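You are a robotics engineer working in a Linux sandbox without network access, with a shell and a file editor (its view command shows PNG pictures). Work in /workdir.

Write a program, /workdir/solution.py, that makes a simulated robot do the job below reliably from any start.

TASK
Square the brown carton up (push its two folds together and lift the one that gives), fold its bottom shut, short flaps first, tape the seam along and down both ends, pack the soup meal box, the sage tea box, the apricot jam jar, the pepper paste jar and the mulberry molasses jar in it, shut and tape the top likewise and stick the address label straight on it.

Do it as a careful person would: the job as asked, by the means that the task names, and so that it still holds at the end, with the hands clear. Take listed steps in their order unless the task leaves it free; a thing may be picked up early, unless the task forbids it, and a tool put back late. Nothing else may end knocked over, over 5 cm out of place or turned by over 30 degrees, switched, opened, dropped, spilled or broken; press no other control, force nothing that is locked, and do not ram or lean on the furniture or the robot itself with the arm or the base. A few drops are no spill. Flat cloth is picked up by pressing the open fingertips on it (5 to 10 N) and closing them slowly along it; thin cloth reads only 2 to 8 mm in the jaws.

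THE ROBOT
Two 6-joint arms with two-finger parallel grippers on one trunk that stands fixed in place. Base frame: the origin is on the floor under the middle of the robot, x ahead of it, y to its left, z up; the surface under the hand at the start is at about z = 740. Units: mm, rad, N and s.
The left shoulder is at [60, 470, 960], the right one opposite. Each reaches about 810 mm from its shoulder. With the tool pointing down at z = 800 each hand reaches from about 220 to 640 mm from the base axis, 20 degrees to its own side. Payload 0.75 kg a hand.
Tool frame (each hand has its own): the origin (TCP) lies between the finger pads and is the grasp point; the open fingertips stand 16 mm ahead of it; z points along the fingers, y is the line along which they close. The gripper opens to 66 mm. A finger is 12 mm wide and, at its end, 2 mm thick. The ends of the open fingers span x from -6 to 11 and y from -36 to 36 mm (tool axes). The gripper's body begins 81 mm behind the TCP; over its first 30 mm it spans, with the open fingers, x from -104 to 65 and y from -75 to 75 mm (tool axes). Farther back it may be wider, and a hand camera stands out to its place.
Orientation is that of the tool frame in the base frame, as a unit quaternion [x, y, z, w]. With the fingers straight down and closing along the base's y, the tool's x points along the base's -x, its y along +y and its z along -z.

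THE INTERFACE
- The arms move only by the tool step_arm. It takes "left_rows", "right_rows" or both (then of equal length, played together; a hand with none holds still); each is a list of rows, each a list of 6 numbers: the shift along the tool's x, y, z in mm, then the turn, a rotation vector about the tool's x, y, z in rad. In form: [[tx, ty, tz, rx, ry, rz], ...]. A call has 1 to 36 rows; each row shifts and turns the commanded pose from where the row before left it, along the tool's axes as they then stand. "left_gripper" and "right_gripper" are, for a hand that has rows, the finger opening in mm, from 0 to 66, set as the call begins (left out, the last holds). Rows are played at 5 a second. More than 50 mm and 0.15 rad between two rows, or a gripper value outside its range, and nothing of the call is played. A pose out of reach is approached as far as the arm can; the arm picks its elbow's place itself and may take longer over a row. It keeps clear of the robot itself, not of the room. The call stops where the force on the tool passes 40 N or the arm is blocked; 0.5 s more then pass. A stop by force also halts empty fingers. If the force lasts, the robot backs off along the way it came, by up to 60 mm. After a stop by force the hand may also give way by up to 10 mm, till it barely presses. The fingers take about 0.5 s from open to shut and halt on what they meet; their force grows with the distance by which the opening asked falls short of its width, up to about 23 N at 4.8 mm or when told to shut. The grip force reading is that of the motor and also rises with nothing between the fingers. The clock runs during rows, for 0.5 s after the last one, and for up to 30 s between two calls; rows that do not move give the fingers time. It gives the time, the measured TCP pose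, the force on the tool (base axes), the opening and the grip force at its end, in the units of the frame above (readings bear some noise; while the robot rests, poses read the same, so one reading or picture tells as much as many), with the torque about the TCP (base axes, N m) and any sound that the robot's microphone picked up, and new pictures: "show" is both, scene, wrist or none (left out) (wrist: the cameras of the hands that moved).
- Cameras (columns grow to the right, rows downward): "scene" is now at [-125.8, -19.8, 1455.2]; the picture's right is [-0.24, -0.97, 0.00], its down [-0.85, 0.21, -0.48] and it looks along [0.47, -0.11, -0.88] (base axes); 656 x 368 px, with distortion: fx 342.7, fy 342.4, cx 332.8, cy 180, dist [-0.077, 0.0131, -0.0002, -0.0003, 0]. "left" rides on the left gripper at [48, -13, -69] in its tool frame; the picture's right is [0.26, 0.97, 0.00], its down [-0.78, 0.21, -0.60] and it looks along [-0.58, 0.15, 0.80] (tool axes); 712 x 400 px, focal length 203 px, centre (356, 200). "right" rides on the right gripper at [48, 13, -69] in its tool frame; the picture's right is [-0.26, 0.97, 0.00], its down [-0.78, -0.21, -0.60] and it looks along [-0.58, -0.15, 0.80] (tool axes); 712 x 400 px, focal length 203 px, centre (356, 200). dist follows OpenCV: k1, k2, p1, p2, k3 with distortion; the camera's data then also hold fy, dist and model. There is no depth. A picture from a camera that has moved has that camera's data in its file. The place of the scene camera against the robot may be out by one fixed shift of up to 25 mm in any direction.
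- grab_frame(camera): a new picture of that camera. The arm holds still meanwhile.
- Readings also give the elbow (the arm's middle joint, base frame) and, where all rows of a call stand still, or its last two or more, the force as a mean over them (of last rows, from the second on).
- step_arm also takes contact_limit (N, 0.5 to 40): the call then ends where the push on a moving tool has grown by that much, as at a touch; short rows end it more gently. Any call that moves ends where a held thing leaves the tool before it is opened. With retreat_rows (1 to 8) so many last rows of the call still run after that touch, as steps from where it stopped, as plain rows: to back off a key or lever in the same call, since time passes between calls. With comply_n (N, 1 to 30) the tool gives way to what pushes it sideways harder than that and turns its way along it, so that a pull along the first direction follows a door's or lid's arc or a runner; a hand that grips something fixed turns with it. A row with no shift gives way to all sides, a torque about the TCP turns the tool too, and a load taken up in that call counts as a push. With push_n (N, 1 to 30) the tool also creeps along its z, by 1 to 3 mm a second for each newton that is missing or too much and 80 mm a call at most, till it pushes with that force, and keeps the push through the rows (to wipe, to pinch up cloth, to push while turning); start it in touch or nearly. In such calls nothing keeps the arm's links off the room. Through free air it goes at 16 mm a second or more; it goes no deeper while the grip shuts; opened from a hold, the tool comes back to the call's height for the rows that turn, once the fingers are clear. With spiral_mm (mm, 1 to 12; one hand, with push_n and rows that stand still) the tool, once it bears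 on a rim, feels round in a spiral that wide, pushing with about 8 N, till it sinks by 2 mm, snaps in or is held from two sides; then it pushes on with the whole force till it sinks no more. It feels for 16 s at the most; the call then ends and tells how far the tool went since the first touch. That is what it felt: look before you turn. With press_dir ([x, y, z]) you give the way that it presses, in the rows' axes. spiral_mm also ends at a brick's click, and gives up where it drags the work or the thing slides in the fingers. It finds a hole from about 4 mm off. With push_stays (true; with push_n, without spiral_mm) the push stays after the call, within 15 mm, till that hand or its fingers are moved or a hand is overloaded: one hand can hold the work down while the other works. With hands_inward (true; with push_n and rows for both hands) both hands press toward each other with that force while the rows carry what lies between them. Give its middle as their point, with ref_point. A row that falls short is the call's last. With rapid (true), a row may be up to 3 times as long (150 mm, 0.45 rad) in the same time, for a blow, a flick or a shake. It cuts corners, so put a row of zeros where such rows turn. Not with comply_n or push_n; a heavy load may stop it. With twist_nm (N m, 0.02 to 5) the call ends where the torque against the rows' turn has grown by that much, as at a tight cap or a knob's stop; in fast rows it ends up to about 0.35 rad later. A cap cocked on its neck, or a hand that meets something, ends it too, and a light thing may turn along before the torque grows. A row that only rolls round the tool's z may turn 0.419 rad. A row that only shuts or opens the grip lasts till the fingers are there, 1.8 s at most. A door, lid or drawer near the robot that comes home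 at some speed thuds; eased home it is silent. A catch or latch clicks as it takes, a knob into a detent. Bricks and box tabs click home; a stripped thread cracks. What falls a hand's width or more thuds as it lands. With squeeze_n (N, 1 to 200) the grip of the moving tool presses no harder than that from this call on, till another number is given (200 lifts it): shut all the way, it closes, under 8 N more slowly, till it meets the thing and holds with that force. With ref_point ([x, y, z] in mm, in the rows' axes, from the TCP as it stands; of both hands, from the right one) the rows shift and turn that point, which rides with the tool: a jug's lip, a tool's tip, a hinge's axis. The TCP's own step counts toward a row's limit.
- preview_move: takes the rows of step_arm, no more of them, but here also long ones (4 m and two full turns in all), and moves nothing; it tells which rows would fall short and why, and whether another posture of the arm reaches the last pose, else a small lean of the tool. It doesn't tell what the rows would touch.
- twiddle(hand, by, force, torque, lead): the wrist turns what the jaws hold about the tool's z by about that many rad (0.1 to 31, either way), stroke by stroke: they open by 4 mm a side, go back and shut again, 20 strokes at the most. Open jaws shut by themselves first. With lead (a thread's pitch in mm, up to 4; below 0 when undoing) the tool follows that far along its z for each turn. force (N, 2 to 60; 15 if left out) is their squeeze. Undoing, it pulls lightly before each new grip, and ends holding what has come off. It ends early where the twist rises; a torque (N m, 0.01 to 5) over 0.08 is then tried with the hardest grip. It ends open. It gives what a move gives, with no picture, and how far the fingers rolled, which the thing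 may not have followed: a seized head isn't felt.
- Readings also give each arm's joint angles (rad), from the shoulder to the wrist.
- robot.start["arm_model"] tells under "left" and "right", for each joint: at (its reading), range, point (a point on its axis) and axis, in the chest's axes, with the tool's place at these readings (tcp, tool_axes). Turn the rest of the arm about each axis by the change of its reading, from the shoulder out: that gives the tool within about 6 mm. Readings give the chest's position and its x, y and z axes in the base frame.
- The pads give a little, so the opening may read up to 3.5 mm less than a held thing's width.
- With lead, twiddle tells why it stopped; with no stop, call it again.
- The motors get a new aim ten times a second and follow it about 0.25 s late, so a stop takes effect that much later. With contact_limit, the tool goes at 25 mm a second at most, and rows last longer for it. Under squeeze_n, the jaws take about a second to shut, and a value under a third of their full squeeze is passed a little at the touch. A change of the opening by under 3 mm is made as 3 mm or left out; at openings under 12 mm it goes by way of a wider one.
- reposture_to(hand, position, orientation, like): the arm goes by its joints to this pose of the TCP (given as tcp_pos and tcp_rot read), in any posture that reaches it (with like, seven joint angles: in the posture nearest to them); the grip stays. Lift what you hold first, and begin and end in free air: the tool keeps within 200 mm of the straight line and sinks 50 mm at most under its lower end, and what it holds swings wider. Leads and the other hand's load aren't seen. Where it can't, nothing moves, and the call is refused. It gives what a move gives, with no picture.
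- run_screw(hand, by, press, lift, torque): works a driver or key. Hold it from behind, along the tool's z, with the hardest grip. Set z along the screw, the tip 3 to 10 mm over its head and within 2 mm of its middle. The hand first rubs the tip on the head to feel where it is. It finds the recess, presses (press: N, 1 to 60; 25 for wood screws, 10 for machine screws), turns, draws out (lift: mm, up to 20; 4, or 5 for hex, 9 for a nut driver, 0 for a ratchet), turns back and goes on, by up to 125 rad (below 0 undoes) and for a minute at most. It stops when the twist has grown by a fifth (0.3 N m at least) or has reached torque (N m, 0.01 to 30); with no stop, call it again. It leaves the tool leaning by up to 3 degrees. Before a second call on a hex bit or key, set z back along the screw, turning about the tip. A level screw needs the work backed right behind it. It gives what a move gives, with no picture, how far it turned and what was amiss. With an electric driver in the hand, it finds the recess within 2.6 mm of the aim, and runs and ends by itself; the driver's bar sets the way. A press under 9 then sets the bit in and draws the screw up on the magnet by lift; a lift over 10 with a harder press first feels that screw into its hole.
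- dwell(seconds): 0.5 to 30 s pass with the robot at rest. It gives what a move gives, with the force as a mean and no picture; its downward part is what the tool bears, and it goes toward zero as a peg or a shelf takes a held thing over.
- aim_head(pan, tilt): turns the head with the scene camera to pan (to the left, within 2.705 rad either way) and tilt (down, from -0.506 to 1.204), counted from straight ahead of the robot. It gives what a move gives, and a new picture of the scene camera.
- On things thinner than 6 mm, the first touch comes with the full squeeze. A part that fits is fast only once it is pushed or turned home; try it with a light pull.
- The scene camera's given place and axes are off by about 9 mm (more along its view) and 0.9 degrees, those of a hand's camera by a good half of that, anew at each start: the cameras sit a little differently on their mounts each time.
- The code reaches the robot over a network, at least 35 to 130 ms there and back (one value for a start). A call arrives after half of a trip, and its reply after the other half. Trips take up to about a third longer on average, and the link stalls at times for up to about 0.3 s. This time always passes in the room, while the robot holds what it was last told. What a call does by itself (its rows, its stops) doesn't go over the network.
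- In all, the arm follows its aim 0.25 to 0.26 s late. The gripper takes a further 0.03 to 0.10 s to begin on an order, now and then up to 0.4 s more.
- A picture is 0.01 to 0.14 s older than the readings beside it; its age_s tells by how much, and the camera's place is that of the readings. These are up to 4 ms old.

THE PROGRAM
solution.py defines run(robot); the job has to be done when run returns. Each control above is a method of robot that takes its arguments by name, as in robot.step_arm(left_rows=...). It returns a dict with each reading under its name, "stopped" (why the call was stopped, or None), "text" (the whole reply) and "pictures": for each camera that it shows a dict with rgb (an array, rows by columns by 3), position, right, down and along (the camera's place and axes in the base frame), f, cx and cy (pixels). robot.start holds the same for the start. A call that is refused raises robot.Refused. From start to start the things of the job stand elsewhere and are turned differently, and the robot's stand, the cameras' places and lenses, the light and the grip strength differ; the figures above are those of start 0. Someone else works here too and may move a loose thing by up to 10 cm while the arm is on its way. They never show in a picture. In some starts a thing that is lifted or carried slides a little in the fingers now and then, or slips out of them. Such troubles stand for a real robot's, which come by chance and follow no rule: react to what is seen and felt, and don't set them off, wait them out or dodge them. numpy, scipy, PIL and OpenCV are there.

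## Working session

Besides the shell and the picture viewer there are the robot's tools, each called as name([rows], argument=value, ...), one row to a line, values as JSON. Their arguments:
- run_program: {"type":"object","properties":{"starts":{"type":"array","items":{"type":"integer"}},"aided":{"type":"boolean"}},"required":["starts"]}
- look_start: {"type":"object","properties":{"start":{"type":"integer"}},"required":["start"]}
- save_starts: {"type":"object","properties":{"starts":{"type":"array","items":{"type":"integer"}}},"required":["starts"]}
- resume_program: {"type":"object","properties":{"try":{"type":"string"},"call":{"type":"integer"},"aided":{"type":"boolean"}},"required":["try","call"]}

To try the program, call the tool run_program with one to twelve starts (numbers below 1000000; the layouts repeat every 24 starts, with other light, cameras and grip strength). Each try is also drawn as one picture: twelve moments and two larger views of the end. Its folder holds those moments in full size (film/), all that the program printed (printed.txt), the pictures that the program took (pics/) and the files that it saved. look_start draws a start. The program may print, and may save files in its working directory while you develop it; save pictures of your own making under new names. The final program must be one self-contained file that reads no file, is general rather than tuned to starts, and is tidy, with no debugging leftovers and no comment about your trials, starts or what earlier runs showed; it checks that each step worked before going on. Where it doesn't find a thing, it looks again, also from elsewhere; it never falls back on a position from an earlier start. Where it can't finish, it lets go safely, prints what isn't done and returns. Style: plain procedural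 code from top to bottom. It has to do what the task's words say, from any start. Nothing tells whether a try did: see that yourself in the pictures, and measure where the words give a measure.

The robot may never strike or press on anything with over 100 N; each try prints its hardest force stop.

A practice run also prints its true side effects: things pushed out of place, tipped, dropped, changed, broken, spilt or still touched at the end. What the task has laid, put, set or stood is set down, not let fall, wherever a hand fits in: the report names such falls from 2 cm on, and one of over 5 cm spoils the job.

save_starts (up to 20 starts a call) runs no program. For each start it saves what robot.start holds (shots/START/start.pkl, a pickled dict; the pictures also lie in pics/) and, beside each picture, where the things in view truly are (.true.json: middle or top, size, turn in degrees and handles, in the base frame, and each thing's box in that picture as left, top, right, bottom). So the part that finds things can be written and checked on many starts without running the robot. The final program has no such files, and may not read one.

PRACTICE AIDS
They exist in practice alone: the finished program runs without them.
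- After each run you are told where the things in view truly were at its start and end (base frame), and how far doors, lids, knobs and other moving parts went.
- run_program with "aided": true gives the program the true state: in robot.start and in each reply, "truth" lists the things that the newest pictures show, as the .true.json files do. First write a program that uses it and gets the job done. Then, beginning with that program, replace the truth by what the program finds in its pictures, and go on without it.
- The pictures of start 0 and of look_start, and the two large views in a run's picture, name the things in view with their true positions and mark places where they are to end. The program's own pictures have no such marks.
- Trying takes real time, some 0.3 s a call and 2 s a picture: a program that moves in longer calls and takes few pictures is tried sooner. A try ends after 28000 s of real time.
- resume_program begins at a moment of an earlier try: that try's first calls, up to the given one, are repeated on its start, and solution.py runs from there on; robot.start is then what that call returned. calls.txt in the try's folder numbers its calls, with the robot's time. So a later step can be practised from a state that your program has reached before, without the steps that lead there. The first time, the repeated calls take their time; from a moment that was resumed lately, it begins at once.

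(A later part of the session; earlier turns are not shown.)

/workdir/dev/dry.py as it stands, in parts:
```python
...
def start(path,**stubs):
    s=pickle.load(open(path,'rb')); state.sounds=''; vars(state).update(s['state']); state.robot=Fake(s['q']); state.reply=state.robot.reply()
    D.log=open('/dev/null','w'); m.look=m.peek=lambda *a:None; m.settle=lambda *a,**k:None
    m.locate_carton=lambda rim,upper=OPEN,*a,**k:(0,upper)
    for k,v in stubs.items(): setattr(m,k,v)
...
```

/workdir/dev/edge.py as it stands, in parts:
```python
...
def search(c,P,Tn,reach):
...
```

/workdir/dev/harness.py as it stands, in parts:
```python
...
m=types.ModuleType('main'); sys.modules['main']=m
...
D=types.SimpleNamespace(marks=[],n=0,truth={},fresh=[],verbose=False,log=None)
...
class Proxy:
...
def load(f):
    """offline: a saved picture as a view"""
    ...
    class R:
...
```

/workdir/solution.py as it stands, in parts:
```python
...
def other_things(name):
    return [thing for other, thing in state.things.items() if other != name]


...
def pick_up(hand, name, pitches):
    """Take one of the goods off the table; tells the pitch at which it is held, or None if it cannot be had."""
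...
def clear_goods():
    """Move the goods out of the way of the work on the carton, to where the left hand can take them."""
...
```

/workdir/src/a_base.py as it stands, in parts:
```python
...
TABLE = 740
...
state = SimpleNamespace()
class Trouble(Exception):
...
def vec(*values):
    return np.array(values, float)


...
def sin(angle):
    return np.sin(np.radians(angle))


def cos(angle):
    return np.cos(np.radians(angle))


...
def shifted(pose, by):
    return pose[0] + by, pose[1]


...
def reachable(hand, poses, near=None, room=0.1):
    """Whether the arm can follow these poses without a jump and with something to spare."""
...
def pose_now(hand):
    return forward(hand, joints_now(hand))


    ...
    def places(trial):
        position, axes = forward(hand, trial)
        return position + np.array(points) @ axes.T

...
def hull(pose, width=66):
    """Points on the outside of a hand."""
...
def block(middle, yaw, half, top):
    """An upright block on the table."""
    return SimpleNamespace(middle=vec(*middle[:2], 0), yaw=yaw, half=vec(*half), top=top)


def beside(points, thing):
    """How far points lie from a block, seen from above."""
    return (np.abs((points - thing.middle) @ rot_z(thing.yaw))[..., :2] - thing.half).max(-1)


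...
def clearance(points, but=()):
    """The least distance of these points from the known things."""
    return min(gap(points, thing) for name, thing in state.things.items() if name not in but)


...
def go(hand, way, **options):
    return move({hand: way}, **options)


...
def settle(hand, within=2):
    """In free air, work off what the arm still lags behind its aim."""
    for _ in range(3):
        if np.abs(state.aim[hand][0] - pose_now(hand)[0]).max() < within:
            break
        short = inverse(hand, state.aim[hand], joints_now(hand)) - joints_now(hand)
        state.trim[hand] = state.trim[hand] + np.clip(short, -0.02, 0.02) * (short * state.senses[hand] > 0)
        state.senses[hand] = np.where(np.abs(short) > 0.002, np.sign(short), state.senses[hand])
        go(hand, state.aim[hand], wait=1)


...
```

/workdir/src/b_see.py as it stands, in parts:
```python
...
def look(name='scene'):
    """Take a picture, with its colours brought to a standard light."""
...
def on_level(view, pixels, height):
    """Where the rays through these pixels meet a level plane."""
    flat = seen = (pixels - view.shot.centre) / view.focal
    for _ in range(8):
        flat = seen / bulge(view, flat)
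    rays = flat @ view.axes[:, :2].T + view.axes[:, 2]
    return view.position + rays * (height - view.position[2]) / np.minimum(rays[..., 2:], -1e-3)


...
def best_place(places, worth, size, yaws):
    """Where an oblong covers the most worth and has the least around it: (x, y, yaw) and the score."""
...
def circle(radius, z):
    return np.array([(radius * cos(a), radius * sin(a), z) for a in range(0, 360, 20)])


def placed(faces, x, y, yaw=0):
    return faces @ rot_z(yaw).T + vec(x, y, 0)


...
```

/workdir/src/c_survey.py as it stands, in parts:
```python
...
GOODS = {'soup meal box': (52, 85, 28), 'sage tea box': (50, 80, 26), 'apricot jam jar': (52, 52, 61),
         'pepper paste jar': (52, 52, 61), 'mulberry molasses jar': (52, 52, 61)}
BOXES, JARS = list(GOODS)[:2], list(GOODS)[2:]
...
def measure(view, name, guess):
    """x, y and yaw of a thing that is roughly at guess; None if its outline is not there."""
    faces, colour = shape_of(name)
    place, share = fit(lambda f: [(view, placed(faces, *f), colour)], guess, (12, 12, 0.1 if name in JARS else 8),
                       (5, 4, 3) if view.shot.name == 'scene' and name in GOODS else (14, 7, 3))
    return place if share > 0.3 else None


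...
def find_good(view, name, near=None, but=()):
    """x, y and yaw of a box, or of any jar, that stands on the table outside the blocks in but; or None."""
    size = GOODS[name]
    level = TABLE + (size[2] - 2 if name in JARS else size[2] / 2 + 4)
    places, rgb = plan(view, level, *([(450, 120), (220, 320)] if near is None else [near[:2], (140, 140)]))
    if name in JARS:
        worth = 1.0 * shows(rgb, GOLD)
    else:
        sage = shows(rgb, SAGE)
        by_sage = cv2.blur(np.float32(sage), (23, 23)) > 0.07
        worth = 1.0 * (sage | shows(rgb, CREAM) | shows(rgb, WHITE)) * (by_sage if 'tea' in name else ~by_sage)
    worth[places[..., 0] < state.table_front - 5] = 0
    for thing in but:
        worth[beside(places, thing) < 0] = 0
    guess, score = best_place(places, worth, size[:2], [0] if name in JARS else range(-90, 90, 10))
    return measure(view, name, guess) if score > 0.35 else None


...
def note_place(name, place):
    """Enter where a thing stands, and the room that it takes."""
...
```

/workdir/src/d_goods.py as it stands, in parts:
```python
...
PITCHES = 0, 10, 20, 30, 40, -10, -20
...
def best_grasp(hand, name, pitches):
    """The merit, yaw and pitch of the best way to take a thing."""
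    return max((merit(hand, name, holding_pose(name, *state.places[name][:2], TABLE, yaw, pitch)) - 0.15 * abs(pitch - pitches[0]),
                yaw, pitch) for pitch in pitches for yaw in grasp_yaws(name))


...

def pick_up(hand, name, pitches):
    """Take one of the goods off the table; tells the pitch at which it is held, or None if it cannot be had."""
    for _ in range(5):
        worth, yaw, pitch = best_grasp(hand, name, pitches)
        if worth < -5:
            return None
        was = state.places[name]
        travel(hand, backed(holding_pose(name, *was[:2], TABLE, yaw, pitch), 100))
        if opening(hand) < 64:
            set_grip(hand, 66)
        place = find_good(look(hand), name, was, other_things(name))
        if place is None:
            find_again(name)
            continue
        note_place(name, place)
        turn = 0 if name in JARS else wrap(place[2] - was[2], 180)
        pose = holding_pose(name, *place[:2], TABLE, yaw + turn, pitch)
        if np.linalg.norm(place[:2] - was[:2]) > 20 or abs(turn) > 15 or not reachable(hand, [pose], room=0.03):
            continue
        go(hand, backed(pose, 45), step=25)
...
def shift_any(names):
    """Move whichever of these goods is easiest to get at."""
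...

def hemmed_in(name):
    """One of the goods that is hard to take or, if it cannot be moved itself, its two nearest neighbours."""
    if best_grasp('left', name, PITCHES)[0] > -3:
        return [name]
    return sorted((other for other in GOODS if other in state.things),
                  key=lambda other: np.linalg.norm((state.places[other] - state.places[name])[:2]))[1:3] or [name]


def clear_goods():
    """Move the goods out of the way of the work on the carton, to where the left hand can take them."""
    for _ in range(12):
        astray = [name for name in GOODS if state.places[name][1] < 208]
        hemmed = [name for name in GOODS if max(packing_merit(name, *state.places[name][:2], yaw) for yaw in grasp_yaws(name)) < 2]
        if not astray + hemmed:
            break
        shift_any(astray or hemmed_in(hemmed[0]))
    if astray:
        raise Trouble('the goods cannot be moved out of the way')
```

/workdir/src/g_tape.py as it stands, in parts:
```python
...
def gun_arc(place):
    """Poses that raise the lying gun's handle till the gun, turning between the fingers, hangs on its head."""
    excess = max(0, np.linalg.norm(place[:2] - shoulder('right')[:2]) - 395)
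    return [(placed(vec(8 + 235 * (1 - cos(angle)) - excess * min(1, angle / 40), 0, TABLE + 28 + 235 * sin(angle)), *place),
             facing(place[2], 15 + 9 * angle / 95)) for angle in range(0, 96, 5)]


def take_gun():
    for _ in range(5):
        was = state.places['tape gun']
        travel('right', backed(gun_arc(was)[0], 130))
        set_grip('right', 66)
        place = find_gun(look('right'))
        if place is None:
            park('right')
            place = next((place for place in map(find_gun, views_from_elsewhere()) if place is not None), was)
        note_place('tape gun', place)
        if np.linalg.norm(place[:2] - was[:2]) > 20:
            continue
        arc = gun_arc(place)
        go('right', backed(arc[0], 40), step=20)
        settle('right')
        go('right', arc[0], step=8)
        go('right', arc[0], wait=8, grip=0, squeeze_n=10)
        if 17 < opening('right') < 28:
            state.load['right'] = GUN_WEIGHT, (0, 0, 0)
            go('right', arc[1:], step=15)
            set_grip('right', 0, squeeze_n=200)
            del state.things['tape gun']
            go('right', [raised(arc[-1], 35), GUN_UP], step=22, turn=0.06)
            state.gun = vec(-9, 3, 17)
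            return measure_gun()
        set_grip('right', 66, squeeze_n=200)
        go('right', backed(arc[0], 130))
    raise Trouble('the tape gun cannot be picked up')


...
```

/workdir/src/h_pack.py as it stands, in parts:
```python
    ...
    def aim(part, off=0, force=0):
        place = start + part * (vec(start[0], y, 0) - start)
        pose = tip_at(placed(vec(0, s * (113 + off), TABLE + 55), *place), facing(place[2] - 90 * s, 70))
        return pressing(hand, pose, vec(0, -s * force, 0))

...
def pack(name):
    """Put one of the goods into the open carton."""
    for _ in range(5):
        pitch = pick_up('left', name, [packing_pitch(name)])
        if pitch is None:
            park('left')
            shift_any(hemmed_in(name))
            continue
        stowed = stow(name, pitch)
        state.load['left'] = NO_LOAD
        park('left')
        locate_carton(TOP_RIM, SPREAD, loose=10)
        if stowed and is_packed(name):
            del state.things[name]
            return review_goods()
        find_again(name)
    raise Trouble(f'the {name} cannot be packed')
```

```bash
cd /workdir && python3 - <<'E'
import re
def sub(f,a,b):
    s=open(f).read(); assert s.count(a)==1,(f,a,s.count(a)); open(f,'w').write(s.replace(a,b))
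f='src/c_survey.py'
sub(f,"[(450, 120), (220, 320)]","[(450, 190), (220, 370)]")
sub(f,"    worth[places[..., 0] < state.table_front - 5] = 0\n","    worth[(places[..., 0] < state.table_front - 5) | (places[..., 1] > state.table_left + 10)] = 0\n")
sub(f,"""    guess, score = best_place(places, worth, size[:2], [0] if name in JARS else range(-90, 90, 10))
    return measure(view, name, guess) if score > 0.35 else None
""","""    for _ in range(3):
        guess, score = best_place(places, worth, size[:2], [0] if name in JARS else range(-90, 90, 10))
        place = measure(view, name, guess) if score > 0.35 else None
        if place is not None:
            return place
        worth[np.linalg.norm(places[..., :2] - guess[:2], axis=-1) < 35] = 0
    return None
""")
E
cat > tmp/t6.py <<'E'
import sys,glob; sys.path.insert(0,'/workdir/dev')
from harness import *
D.log=open('/dev/null','w')
_f=m.fit; last=[]
def ft(*a):
    r=_f(*a); last.append(r[1]); return r
m.fit=ft
_b=m.best_place; sc=[]
def b(*a):
    r=_b(*a); sc.append(r[1]); return r
m.best_place=b
rows=[]
for r in sorted(sum((glob.glob('/workdir/runs/%s_*'%a) for a in sys.argv[1:]),[])):
    L=open(r+'/log.txt').read().split('\n')
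    ns=[int(l.split()[0][1:]) for l in L if re.match(r'#\d+ pick_up.look',l)]
    for n in ns:
        f=r+'/im/%03dl.png'%n
        if not os.path.exists(f): continue
        v=load(f); state.table_front=200; state.table_left=560
        p=pose_now('left'); g=p[0]+100*p[1][:,2]
        name=min((k for k in GOODS if k in state.things),key=lambda k:np.linalg.norm(state.things[k].middle[:2]-g[:2]))
        was=vec(*state.things[name].middle[:2],state.things[name].yaw); last.clear(); sc.clear()
        pl=find_good(v,name,was,other_things(name))
        t=[x for x in D.fresh if x['name']==name]
        e=np.linalg.norm(pl[:2]-t[0]['centre'][:2]) if pl is not None and t else -1
        rows.append((name,last[-1] if last else 0,sc[-1],e))
        if pl is None or len(sc)>1 or e>6 or last[-1]<0.55 or sc[-1]<0.5: print(r[-11:],n,name[:6],np.round(sc,2).tolist(),np.round(last,2).tolist(),'%.1f'%e)
for n in GOODS:
    a=np.array([x[1:] for x in rows if x[0]==n]); print(n,len(a),[np.percentile(a[:,k],(0,10,50,100)).round(2).tolist() for k in range(3)])
E
time python3 tmp/t6.py 141 142 145 146 149 150
```

```text
/141_start6 61 pepper [0.20000000298023224, 0.0, 0.0] [] -1.0
/141_start7 362 soup m [0.8500000238418579] [0.49] 5.0
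/141_start7 418 pepper [0.8299999833106995] [0.95] 7.1
/141_start7 436 mulber [0.8299999833106995] [0.97] 7.0
/141_start7 445 mulber [0.3400000035762787, 0.0, 0.0] [] -1.0
/141_start7 451 mulber [0.8399999737739563] [0.97] 8.2
142_start10 331 soup m [0.8199999928474426] [1.0] 8.1
142_start10 336 soup m [0.6899999976158142] [0.83] 7.9
142_start10 352 sage t [0.800000011920929] [1.0] 7.3
142_start10 357 sage t [0.6299999952316284] [1.0] 7.3
142_start10 372 aprico [0.800000011920929] [0.87] 7.4
142_start10 377 aprico [0.8399999737739563] [0.46] 7.7
142_start10 392 pepper [0.800000011920929] [0.87] 7.4
142_start10 397 pepper [0.8399999737739563] [0.68] 8.3
142_start11 78 sage t [0.6299999952316284] [0.37] 2.0
142_start11 95 soup m [0.6299999952316284, 0.38999998569488525, 0.1899999976158142] [0.26, 0.16] -1.0
142_start11 321 soup m [0.6800000071525574] [0.4] 3.3
142_start25 330 soup m [0.9800000190734863] [0.9] 6.5
142_start25 335 soup m [0.75] [0.51] 1.8
142_start25 350 sage t [0.8799999952316284] [0.97] 6.3
142_start25 375 aprico [0.8199999928474426, 0.009999999776482582, 0.0] [0.27] -1.0
142_start25 392 pepper [0.7900000214576721] [0.86] 6.4
142_start25 397 pepper [0.8299999833106995, 0.0, 0.0] [0.29] -1.0
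142_start25 417 mulber [0.8299999833106995] [0.58] 6.1
142_start26 53 aprico [0.75] [0.71] 6.8
142_start26 58 aprico [0.8100000023841858] [0.34] 5.8
142_start26 69 soup m [0.949999988079071] [1.0] 7.8
142_start26 74 soup m [0.7599999904632568, 0.33000001311302185, 0.18000000715255737] [0.23] -1.0
142_start26 85 sage t [0.9100000262260437] [0.98] 6.9
142_start26 91 sage t [0.7200000286102295] [0.41] 6.3
/142_start9 73 soup m [0.75] [0.49] 8.2
145_start26 53 aprico [0.7599999904632568] [0.81] 7.1
145_start26 70 soup m [0.9300000071525574] [1.0] 8.2
145_start26 90 sage t [0.9300000071525574] [1.0] 6.9
145_start27 372 sage t [0.75] [0.84] 6.3
145_start27 375 sage t [0.7599999904632568] [0.64] 6.0
145_start29 114 sage t [0.8600000143051147] [1.0] 6.2
145_start29 428 pepper [0.7900000214576721] [0.92] 6.4
145_start29 447 mulber [0.7900000214576721] [0.95] 6.8
146_start26 53 aprico [0.7599999904632568] [0.8] 6.8
146_start26 69 soup m [0.949999988079071] [1.0] 8.0
146_start26 88 sage t [0.9300000071525574] [1.0] 7.1
146_start26 311 soup m [0.8899999856948853] [0.83] 6.1
146_start26 330 sage t [0.8600000143051147] [0.97] 6.5
146_start26 339 sage t [0.75] [0.57] 6.5
146_start26 342 sage t [0.8500000238418579] [0.97] 7.0
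146_start26 363 aprico [0.7799999713897705] [0.87] 6.8
146_start26 382 pepper [0.7799999713897705] [0.88] 6.9
146_start26 401 mulber [0.7599999904632568] [0.66] 6.4
146_start31 54 mulber [0.7900000214576721] [0.98] 6.3
146_start31 127 soup m [0.8299999833106995] [1.0] 6.1
146_start31 136 soup m [0.5099999904632568] [0.41] 21.3
146_start31 142 soup m [0.8500000238418579] [1.0] 6.2
146_start31 419 sage t [0.7400000095367432] [1.0] 8.6
146_start31 438 aprico [0.800000011920929] [0.81] 7.0
146_start31 459 pepper [0.800000011920929] [0.9] 8.4
146_start31 478 mulber [0.800000011920929] [0.95] 8.0
146_start50 52 aprico [0.75] [0.78] 8.2
146_start50 68 soup m [0.8600000143051147] [0.76] 8.4
146_start50 74 soup m [0.8700000047683716] [0.75] 8.6
146_start50 80 soup m [0.8500000238418579] [0.76] 8.2
146_start50 86 soup m [0.8899999856948853] [0.78] 8.4
146_start50 92 soup m [0.8700000047683716] [0.75] 8.2
49_start269 91 mulber [0.7799999713897705] [0.95] 6.7
49_start269 107 sage t [0.9200000166893005] [1.0] 7.4
49_start269 124 soup m [0.8600000143051147] [1.0] 6.4
49_start269 364 soup m [0.8799999952316284] [0.97] 6.3
49_start269 404 aprico [0.7799999713897705] [0.87] 6.8
49_start269 423 pepper [0.7799999713897705] [0.9] 7.2
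49_start269 442 mulber [0.7699999809265137] [0.92] 7.3
49_start289 68 sage t [0.9300000071525574] [1.0] 6.0
49_start289 327 soup m [0.8899999856948853] [0.89] 8.4
49_start289 336 soup m [0.6600000262260437] [0.33] 33.4
49_start289 339 soup m [0.8399999737739563] [1.0] 7.8
49_start289 342 soup m [0.8600000143051147] [1.0] 7.7
49_start289 363 sage t [0.8100000023841858] [1.0] 7.8
49_start289 382 aprico [0.7900000214576721] [0.87] 6.3
49_start289 401 pepper [0.7900000214576721] [0.9] 8.2
49_start314 52 aprico [0.7599999904632568] [0.69] 6.0
49_start314 61 aprico [0.8199999928474426] [0.82] 7.6
49_start314 84 soup m [0.8799999952316284] [0.97] 6.6
49_start314 101 sage t [0.8600000143051147] [0.94] 6.1
49_start314 320 soup m [0.8700000047683716] [0.83] 6.4
49_start314 358 aprico [0.7799999713897705] [0.73] 7.1
49_start314 377 pepper [0.7699999809265137] [0.66] 7.4
49_start314 398 mulber [0.7699999809265137] [0.69] 6.7
149_start50 52 aprico [0.75] [0.72] 7.5
149_start50 69 soup m [0.8500000238418579] [0.61] 6.8
149_start50 85 sage t [0.7900000214576721] [0.99] 7.5
149_start50 343 aprico [0.7599999904632568] [0.87] 6.3
149_start50 352 aprico [0.3499999940395355, 0.09000000357627869, 0.0] [] -1.0
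149_start50 358 aprico [0.7699999809265137] [0.73] 6.8
149_start50 377 pepper [0.7799999713897705] [0.76] 7.8
149_start50 396 mulber [0.7599999904632568] [0.7] 7.1
150_start33 423 soup m [0.46000000834465027, 0.4300000071525574] [0.0, 0.77] 1.7
150_start34 340 soup m [0.800000011920929] [0.97] 6.4
150_start34 379 aprico [0.7699999809265137] [0.76] 6.1
soup meal box 73 [[0.16, 0.52, 0.92, 1.0], [0.18, 0.65, 0.84, 0.98], [-1.0, 1.44, 4.53, 33.36]]
sage tea box 62 [[0.37, 0.67, 1.0, 1.0], [0.58, 0.65, 0.81, 0.97], [0.89, 1.62, 4.69, 8.62]]
apricot jam jar 62 [[0.0, 0.7, 0.87, 0.98], [0.0, 0.76, 0.79, 0.87], [-1.0, 0.97, 3.47, 8.2]]
pepper paste jar 55 [[0.0, 0.66, 0.89, 1.0], [0.0, 0.77, 0.79, 0.89], [-1.0, 0.69, 3.26, 8.4]]
mulberry molasses jar 42 [[0.0, 0.63, 0.92, 1.0], [0.0, 0.76, 0.8, 0.88], [-1.0, 1.0, 3.63, 8.24]]
real	0m32.967s
user	0m32.289s
sys	0m0.575s
```

```bash
cd /workdir && python3 - <<'E'
def sub(f,a,b):
    s=open(f).read(); assert s.count(a)==1,(f,a,s.count(a)); open(f,'w').write(s.replace(a,b))
f='src/d_goods.py'
sub(f,"""def pick_up(hand, name, pitches):""",'''def close_look(hand, name):
    """Measure one of the goods under the hand, from other places too if glare or a finger spoils the view."""
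    place = find_good(look(hand), name, state.places[name], other_things(name))
    for pose in [shifted(state.aim[hand], state.aim[hand][1] @ vec(x, 0, -25)) for x in (45, -45)]:
        if place is None and reachable(hand, [pose]) and clearance(hull(pose)) > 10:
            go(hand, pose)
            place = find_good(look(hand), name, state.places[name], other_things(name))
    return place


def pick_up(hand, name, pitches):''')
sub(f,"""        place = find_good(look(hand), name, was, other_things(name))
""","""        place = close_look(hand, name)
""")
sub(f,'''def hemmed_in(name):
    """One of the goods that is hard to take or, if it cannot be moved itself, its two nearest neighbours."""
    if best_grasp('left', name, PITCHES)[0] > -3:
        return [name]
    return sorted((other for other in GOODS if other in state.things),
                  key=lambda other: np.linalg.norm((state.places[other] - state.places[name])[:2]))[1:3] or [name]
''','''def in_the_way(name, stuck=()):
    """What to move to get at one of the goods: the thing itself if it can be moved, else a neighbour that hems it in."""
    def gain(other):
        thing = state.things.pop(other)
        worth = best_grasp('left', name, PITCHES)[0]
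        state.things[other] = thing
        return worth - 0.05 * np.linalg.norm((state.places[other] - state.places[name])[:2])

    others = [other for other in GOODS if other in state.things and other not in (name, *stuck)]
    if best_grasp('left', name, PITCHES)[0] > -3 or not others:
        return name
    return in_the_way(max(others, key=gain), (name, *stuck))
''')
sub(f,"shift_any(astray or hemmed_in(hemmed[0]))","shift_any(astray or [in_the_way(hemmed[0])])")
f='src/h_pack.py'
sub(f,"shift_any(hemmed_in(name))","shift_any([in_the_way(name)])")
sub(f,"""    for _ in range(5):
        pitch = pick_up""","""    for _ in range(8):
        pitch = pick_up""")
f='src/g_tape.py'
sub(f,"TABLE + 28 + 235","TABLE + 32 + 235")
sub(f,"state.gun = vec(-9, 3, 17)","state.gun = vec(-4, 3, 18)")
E
cat tmp/d8.py | head -60; cat dev/dry.py
```

```text
import sys,glob; sys.path.insert(0,'/workdir/dev')
from dry import *
def at(P,x,y,yaw=0,**k):
    start(P,**k); state.carton=vec(x,y,yaw); note_carton(BOTTOM_RIM+77)
R='/workdir/runs/145_start26/st/'
for x in (398,410):
  start(R+'0143.pkl',opening=lambda h:3); run((stand_up,BOTTOM_RIM,x,-198))
  for y,yaw in ((-190,0),(-205,4),(-180,-4)):
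    print('---',x,y,yaw)
    at(R+'0155.pkl',x,y,yaw); run((fold_shut,BOTTOM_RIM),turn_over)
    at(R+'0193.pkl',x,y,yaw,measure_gun=lambda *a:None); state.gun=vec(-3,3,17); state.seam_ahead=0; travel('right',GUN_UP); run((tape_seam,BOTTOM_RIM))
"""development only: runs motion code on an ideal robot from a checkpoint, to catch reach errors"""
from harness import *
import harness
class Fake:
    class Refused(Exception): pass
    def __init__(s,q): s.q={'left':q[:6].copy(),'right':q[6:].copy()}; s.w={'left':66,'right':66}; s.n=0; s.worst={}
    def reply(s):
        r=dict(time_s=0,stopped=None,text='')
        for h in SIDE:
            p,R=forward(h,s.q[h]); r.update({h+'_joint angles':np.insert(s.q[h],2,0),h+'_tcp_pos':p,h+'_tcp_rot':Rotation.from_matrix(R).as_quat(),h+'_gripper_width':s.w[h],h+'_ft_force':np.zeros(3)})
        return r
    def see(s,h):
        who=[x.name for x in traceback.extract_stack() if '/src/' in x.filename][0]
        q=s.q[h]+state.errors[h][:6]; P=forward(h,q); k=(who,h); w=s.worst.setdefault(k,[0,9,999,''])
        w[:2]=max(w[0],np.linalg.norm(P[0]-HAND*P[1][:,2]-shoulder(h))),min(w[1],joint_room(s.q[h]))
        H=hull(P,s.w[h])
        for n,t in [*state.things.items(),('table',block((500,0),0,(900,900),TABLE))]:
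            d=np.maximum(beside(H,t),H[:,2]-t.top)
            if n not in ('carton',*getattr(D,'but',())) and d.min()<w[2]: w[2:]=d.min(),'%s@%s'%(n[:5],H[d.argmin()].round().astype(int))
    def step_arm(s,**k):
        s.n+=1
        for h in SIDE:
            if h+'_gripper' in k: s.w[h]=max(k[h+'_gripper'],s.held.get(h,0)) if hasattr(s,'held') else k[h+'_gripper']
            p,R=state.order[h]
            for r in k.get(h+'_rows',[]):
                assert np.linalg.norm(r[:3])<=50 and np.linalg.norm(r[3:])<=0.15,('row too long',r)
                p,R=p+R@r[:3],R@matrix_of(r[3:]); q=inverse(h,(p,R),s.q[h])
                if q is None: print('order out of reach',h,p); continue
                s.q[h]=q; s.see(h)
        return s.reply()
    def reposture_to(s,hand,like,**k): s.n+=1; s.q[hand]=np.delete(like,2); s.see(hand); return s.reply()
    def __getattr__(s,n):
        if n=='held': raise AttributeError
        return lambda **k:s.reply()
def start(path,**stubs):
    s=pickle.load(open(path,'rb')); state.sounds=''; vars(state).update(s['state']); state.robot=Fake(s['q']); state.reply=state.robot.reply()
    D.log=open('/dev/null','w'); m.look=m.peek=lambda *a:None; m.settle=lambda *a,**k:None
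    m.locate_carton=lambda rim,upper=OPEN,*a,**k:(0,upper)
    for k,v in stubs.items(): setattr(m,k,v)
def run(*fs):
    for f in fs:
        f,*a=f if isinstance(f,tuple) else (f,)
        try: f(*a)
        except Exception as e: print('FAILED',f.__name__,repr(e),[(x.name,x.lineno) for x in traceback.extract_tb(e.__traceback__)][1:]); break
    print(state.robot.n,'calls',' | '.join('%s %s reach %.0f room %.2f clear %.0f %s'%(*k,*w) for k,w in state.robot.worst.items())); state.robot.worst={}
```

```bash
cd /workdir && cat > tmp/fz.py <<'E'
import sys,glob,random; sys.path.insert(0,'/workdir/dev')
from dry import *
# abstract fuzz of clear_goods + pack with one thing moved
cks={}
for r in sorted(glob.glob('/workdir/runs/14[1-9]_*')+glob.glob('/workdir/runs/15*')):
    try: n=int(re.search(r'== survey: call (\d+)',open(r+'/log.txt').read()).group(1))
    except Exception: continue
    s=pickle.load(open(r+'/st/%04d.pkl'%n,'rb'))
    if 'table_left' in s['state']: cks[int(r.split('start')[1])%24]=r+'/st/%04d.pkl'%n
def ring(n,p):
    w,l,_=GOODS[n]; return placed(circle(26,0) if n in JARS else np.array([(x*w/2,y*l/2,0) for x in np.linspace(-1,1,5) for y in np.linspace(-1,1,7)]),*p)
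for seed in range(int(sys.argv[1]),int(sys.argv[2])):
    rnd=random.Random(seed); lay=rnd.choice(sorted(cks)); t0=time.time(); log=[]; count=[0]; when=rnd.randrange(1,9)
    def close(hand,name):
        count[0]+=1; p=state.places[name].copy()
        if count[0]==when:
            for _ in range(200):
                a,d=rnd.uniform(0,360),rnd.uniform(35,100); q=p+vec(d*cos(a),d*sin(a),0); R=ring(name,q)
                if R[:,0].min()>state.table_front+5 and R[:,1].max()<state.table_left-5 and min(beside(R,t).min() for t in other_things(name))>2:
                    log.append('MOVED %s'%q.round()); return q
        return p
    start(cks[lay],close_look=close,is_holding=lambda *a:True,review_goods=lambda:None,is_packed=lambda n:True)
    if seed%2:  # new places for the goods
        for n in GOODS: del state.things[n]
        for n in GOODS:
            while True:
                q=vec(rnd.uniform(max(290,state.table_front+50),500),rnd.uniform(20,300),rnd.uniform(-180,180))
                if min(beside(ring(n,q),t).min() for t in state.things.values())>rnd.uniform(15,30): break
            note_place(n,q)
    if not hasattr(m,'_sg'): m._sg=m.shift_good
    def sg(h,n): a=state.places[n].round(); m._sg(h,n); log.append('%s:%s %s>%s'%(h[0],n[:4],a[:2].astype(int),state.places[n][:2].round().astype(int)))
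    m.shift_good=sg
    try:
        m.clear_goods(); log.append('|'); del state.things['flat carton']
        state.carton=vec(np.clip(state.table_front+90,348,366),-26,0); state.things['carton']=block(state.carton,0,(135,175),TABLE+150)
        for n in GOODS: m.pack(n)
        ok='ok'
    except Trouble as e: ok='FAIL %s'%e
    print(seed,'lay',lay,ok,'%ds'%(time.time()-t0),sum(':' in l for l in log),' '.join(log) if ok!='ok' or len(log)>9 else '',flush=True)
E
timeout 300 python3 tmp/fz.py 0 6
```

```text
0 lay 6 FAIL the sage tea box cannot be packed 10s 13 l:pepp [390 121]>[580 388] l:apri [375   9]>[500 388] l:soup [491   7]>[400 388] l:sage [460 214]>[580 298] l:mulb [315 216]>[460 313] | MOVED [675. 323. 180.] l:pepp [580 388]>[580 388] l:pepp [580 388]>[580 388] l:pepp [580 388]>[580 388] l:pepp [580 388]>[580 388] l:pepp [580 388]>[580 388] l:pepp [580 388]>[580 388] l:pepp [580 388]>[580 388] l:pepp [580 388]>[580 388]
1 lay 2 ok 1s 3 
2 lay 0 ok 3s 6 
3 lay 3 FAIL the goods cannot be moved out of the way 2s 12 l:soup [371 189]>[580 390] l:apri [426  62]>[480 390] MOVED [286.  42. 168.] l:mulb [324  81]>[400 390] r:sage [499 152]>[499 152] r:sage [499 152]>[499 152] r:sage [499 152]>[499 152] r:sage [499 152]>[499 152] r:sage [499 152]>[499 152] r:sage [499 152]>[499 152] r:sage [499 152]>[499 152] r:sage [499 152]>[499 152] r:sage [499 152]>[499 152]
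4 lay 3 ok 1s 3 
5 lay 9 ok 2s 3 
```

```bash
cd /workdir && sed -i "s/' '.join(log) if ok!='ok' or len(log)>9 else ''/' '.join(dict.fromkeys(log)) if ok!='ok' else ''/" tmp/fz.py && (timeout 500 python3 tmp/fz.py 0 80 > tmp/fz1.txt & timeout 500 python3 tmp/fz.py 80 160 > tmp/fz2.txt; wait); cat tmp/fz1.txt tmp/fz2.txt | grep -c " ok"; grep -h FAIL tmp/fz1.txt tmp/fz2.txt | sed 's/  */ /g; s/\[ /[/g' | awk '{s=$0; if (length(s)>230) s=substr(s,1,70) " ... " substr(s,length(s)-150); print s}'
```

```text
148
0 lay 6 FAIL the sage tea box cannot be packed 9s 13 l:pepp [390 121]> ... ri [375 9]>[500 388] l:soup [491 7]>[400 388] l:sage [460 214]>[580 298] l:mulb [315 216]>[460 313] | MOVED [675. 323. 180.] l:pepp [580 388]>[580 388]
3 lay 3 FAIL the goods cannot be moved out of the way 2s 12 l:soup [371 189]>[580 390] l:apri [426 62]>[480 390] MOVED [286. 42. 168.] l:mulb [324 81]>[400 390] r:sage [499 152]>[499 152]
11 lay 7 FAIL there is no way to carry the pepper paste jar 2s 4 l:apri [415 131]>[580 330] l:mulb [306 78]>[500 330] l:pepp [352 21]>[580 255] l:sage [320 171]>[300 330] | MOVED [631. 307. 0.]
22 lay 2 FAIL the soup meal box cannot be packed 6s 11 l:apri [437 159]>[580 424] l:soup [459 69]>[480 424] l:sage [362 50]>[380 424] | MOVED [403. 367. 90.] l:mulb [400 280]>[500 424] l:mulb [500 424]>[500 424]
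57 lay 0 FAIL the sage tea box cannot be packed 7s 12 l:mulb [325 137] ... i [409 59]>[500 340] l:pepp [323 36]>[580 265] l:sage [433 173]>[460 235] | MOVED [475. 194. 60.] l:pepp [580 265]>[420 340] l:apri [500 340]>[500 340]
63 lay 7 FAIL the goods cannot be moved out of the way 8s 12 l:pepp [298 116]>[580 330] l:mulb [377 70]>[580 255] l:apri [424 156]>[424 156] MOVED [436. 90. 44.] l:apri [424 156]>[436 90] l:apri [436 90]>[436 90]
67 lay 1 FAIL the goods cannot be moved out of the way 1s 12 l:apri [298 69]>[580 432] r:sage [380 194]>[380 194]
71 lay 5 FAIL there is no way to carry the sage tea box 2s 5 MOVED [371. 148. 34.] l:sage [321 163]>[580 388] l:apri [463 167]>[480 388] l:soup [356 63]>[360 388] l:mulb [450 27]>[520 313] l:sage [580 388]>[580 223] |
72 lay 1 FAIL the goods cannot be moved out of the way 1s 12 l:soup [384 47]>[580 432] l:sage [401 162]>[480 432] MOVED [637. -38. 0.] r:pepp [558 -26]>[637 -38] r:pepp [637 -38]>[637 -38]
96 lay 5 FAIL the soup meal box cannot be packed 6s 13 l:apri [352 -5] ... [344 105]>[500 388] l:mulb [318 185]>[420 388] l:sage [478 159]>[300 388] l:soup [484 49]>[580 298] | MOVED [631. 265. 150.] l:apri [580 388]>[580 388]
117 lay 3 FAIL the goods cannot be moved out of the way 1s 12 l:soup [330 132]>[580 390] l:apri [439 199]>[480 390] MOVED [474. 72. 171.] l:sage [461 29]>[474 72] r:sage [474 72]>[474 72]
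122 lay 8 FAIL the goods cannot be moved out of the way 2s 12 l:apri [325 103]>[580 438] l:pepp [573 205]>[500 438] r:soup [443 84]>[360 40] MOVED [315. 9. 90.] l:soup [360 40]>[315 9] r:soup [315 9]>[315 9]
```

```bash
cd /workdir && sed -n 1,60p src/e_erect.py
```

```text
# ---------------------------------------------------------------- setting the carton up

def drag_flat_carton():
    """Slide the flat carton under the fingertips of both hands to where they have room at its folds."""
    def over(hand, hold, part, height=0):
        point = placed(vec(*hold[:2], TABLE + 12 + height), *place + part * (goal - place))
        return tip_at(point, facing(heading(point - shoulder(hand)), hold[2]))

    def hold_for(hand, ys, share):
        for hold in itertools.product((0, -40, -90, 40), ys, (15, 25, 35, 45, 0)):
            way = [over(hand, hold, 0, 70)] + [over(hand, hold, part) for part in (0, share / 2, share)]
            if reachable(hand, way) and min(clearance(hull(pose, 0), ['flat carton']) for pose in way) > 12:
                return hold
        return None

    def pulling(hand, part):
        pull = unit(over(hand, holds[hand], part + 0.01)[0] - over(hand, holds[hand], part)[0])
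        return pressing(hand, over(hand, holds[hand], part, heights[hand]), 2.5 * pull + vec(0, 0, -7))

    gun = state.places['tape gun']
    goal, both = vec(max(320, gun[0] - 70), gun[1] + 433, 0), {'left': (70, 30), 'right': (-200, -160)}
    for _ in range(6):
        park('left', 'right')
        place, heights = find_anywhere('flat carton', find_flat_carton), {}
        if (np.abs(place - goal) < (15, 15, 5)).all():
            return place
        for share, spots in ((1, both), (0.5, both), (0.5, {'right': (-74,)}), (0.5, {'left': (-74,)})):
            holds = {hand: hold_for(hand, ys, share) for hand, ys in spots.items()}
            if all(holds.values()):
                break
        else:
            break
        for hand, hold in holds.items():
            travel(hand, over(hand, hold, 0, 70))
            set_grip(hand, 0)
            heights[hand] = touch_down(hand, over(hand, hold, 0))
        move({hand: [pulling(hand, part) for part in np.linspace(0, share, 8)] for hand in holds}, step=8)
        move({hand: [raised(pose_now(hand), height) for height in (10, 70)] for hand in holds}, step=12)
    raise Trouble('the flat carton cannot be slid into place')


def fold_aim(hand, place, level, lean, angle, force=0, off=0):
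    """A hand's aim at its fold of the lying carton, whose short walls stand at this angle and bear this force.

    The left hand is a stop on the table; the right one has the upper edge of its fingertips in the fold's
    notch. The carton is let slide to the right as it rises.
    """
    bending = np.interp(angle, (2, 5, 20), (-3, 0, 4)) * (force > 0)
    push = force * vec(0, cos(angle), -sin(angle)) + bending * vec(0, sin(angle), cos(angle))
    if hand == 'left':
        axes, tip = facing(-90, np.interp(angle, (40, 90), (35, 44)), -90), TIP
        point, push = vec(0, 113 + off, level), vec(0, -push[1], -2 - 0.4 * push[1])
    else:
        axes, tip = facing(90, np.interp(angle, (40, 130), (lean, 0))), (-6, 0, 16)
        point = vec(0, -111 - 150 * cos(angle) - off, level + 2 + 150 * sin(angle))
    frame, slide = rot_z(place[2]), vec(0, np.interp(angle, (15, 50), (0, 50)), 0)
    return pressing(hand, tip_at(placed(point - slide, *place), frame @ axes, tip), frame @ push, tip)
```

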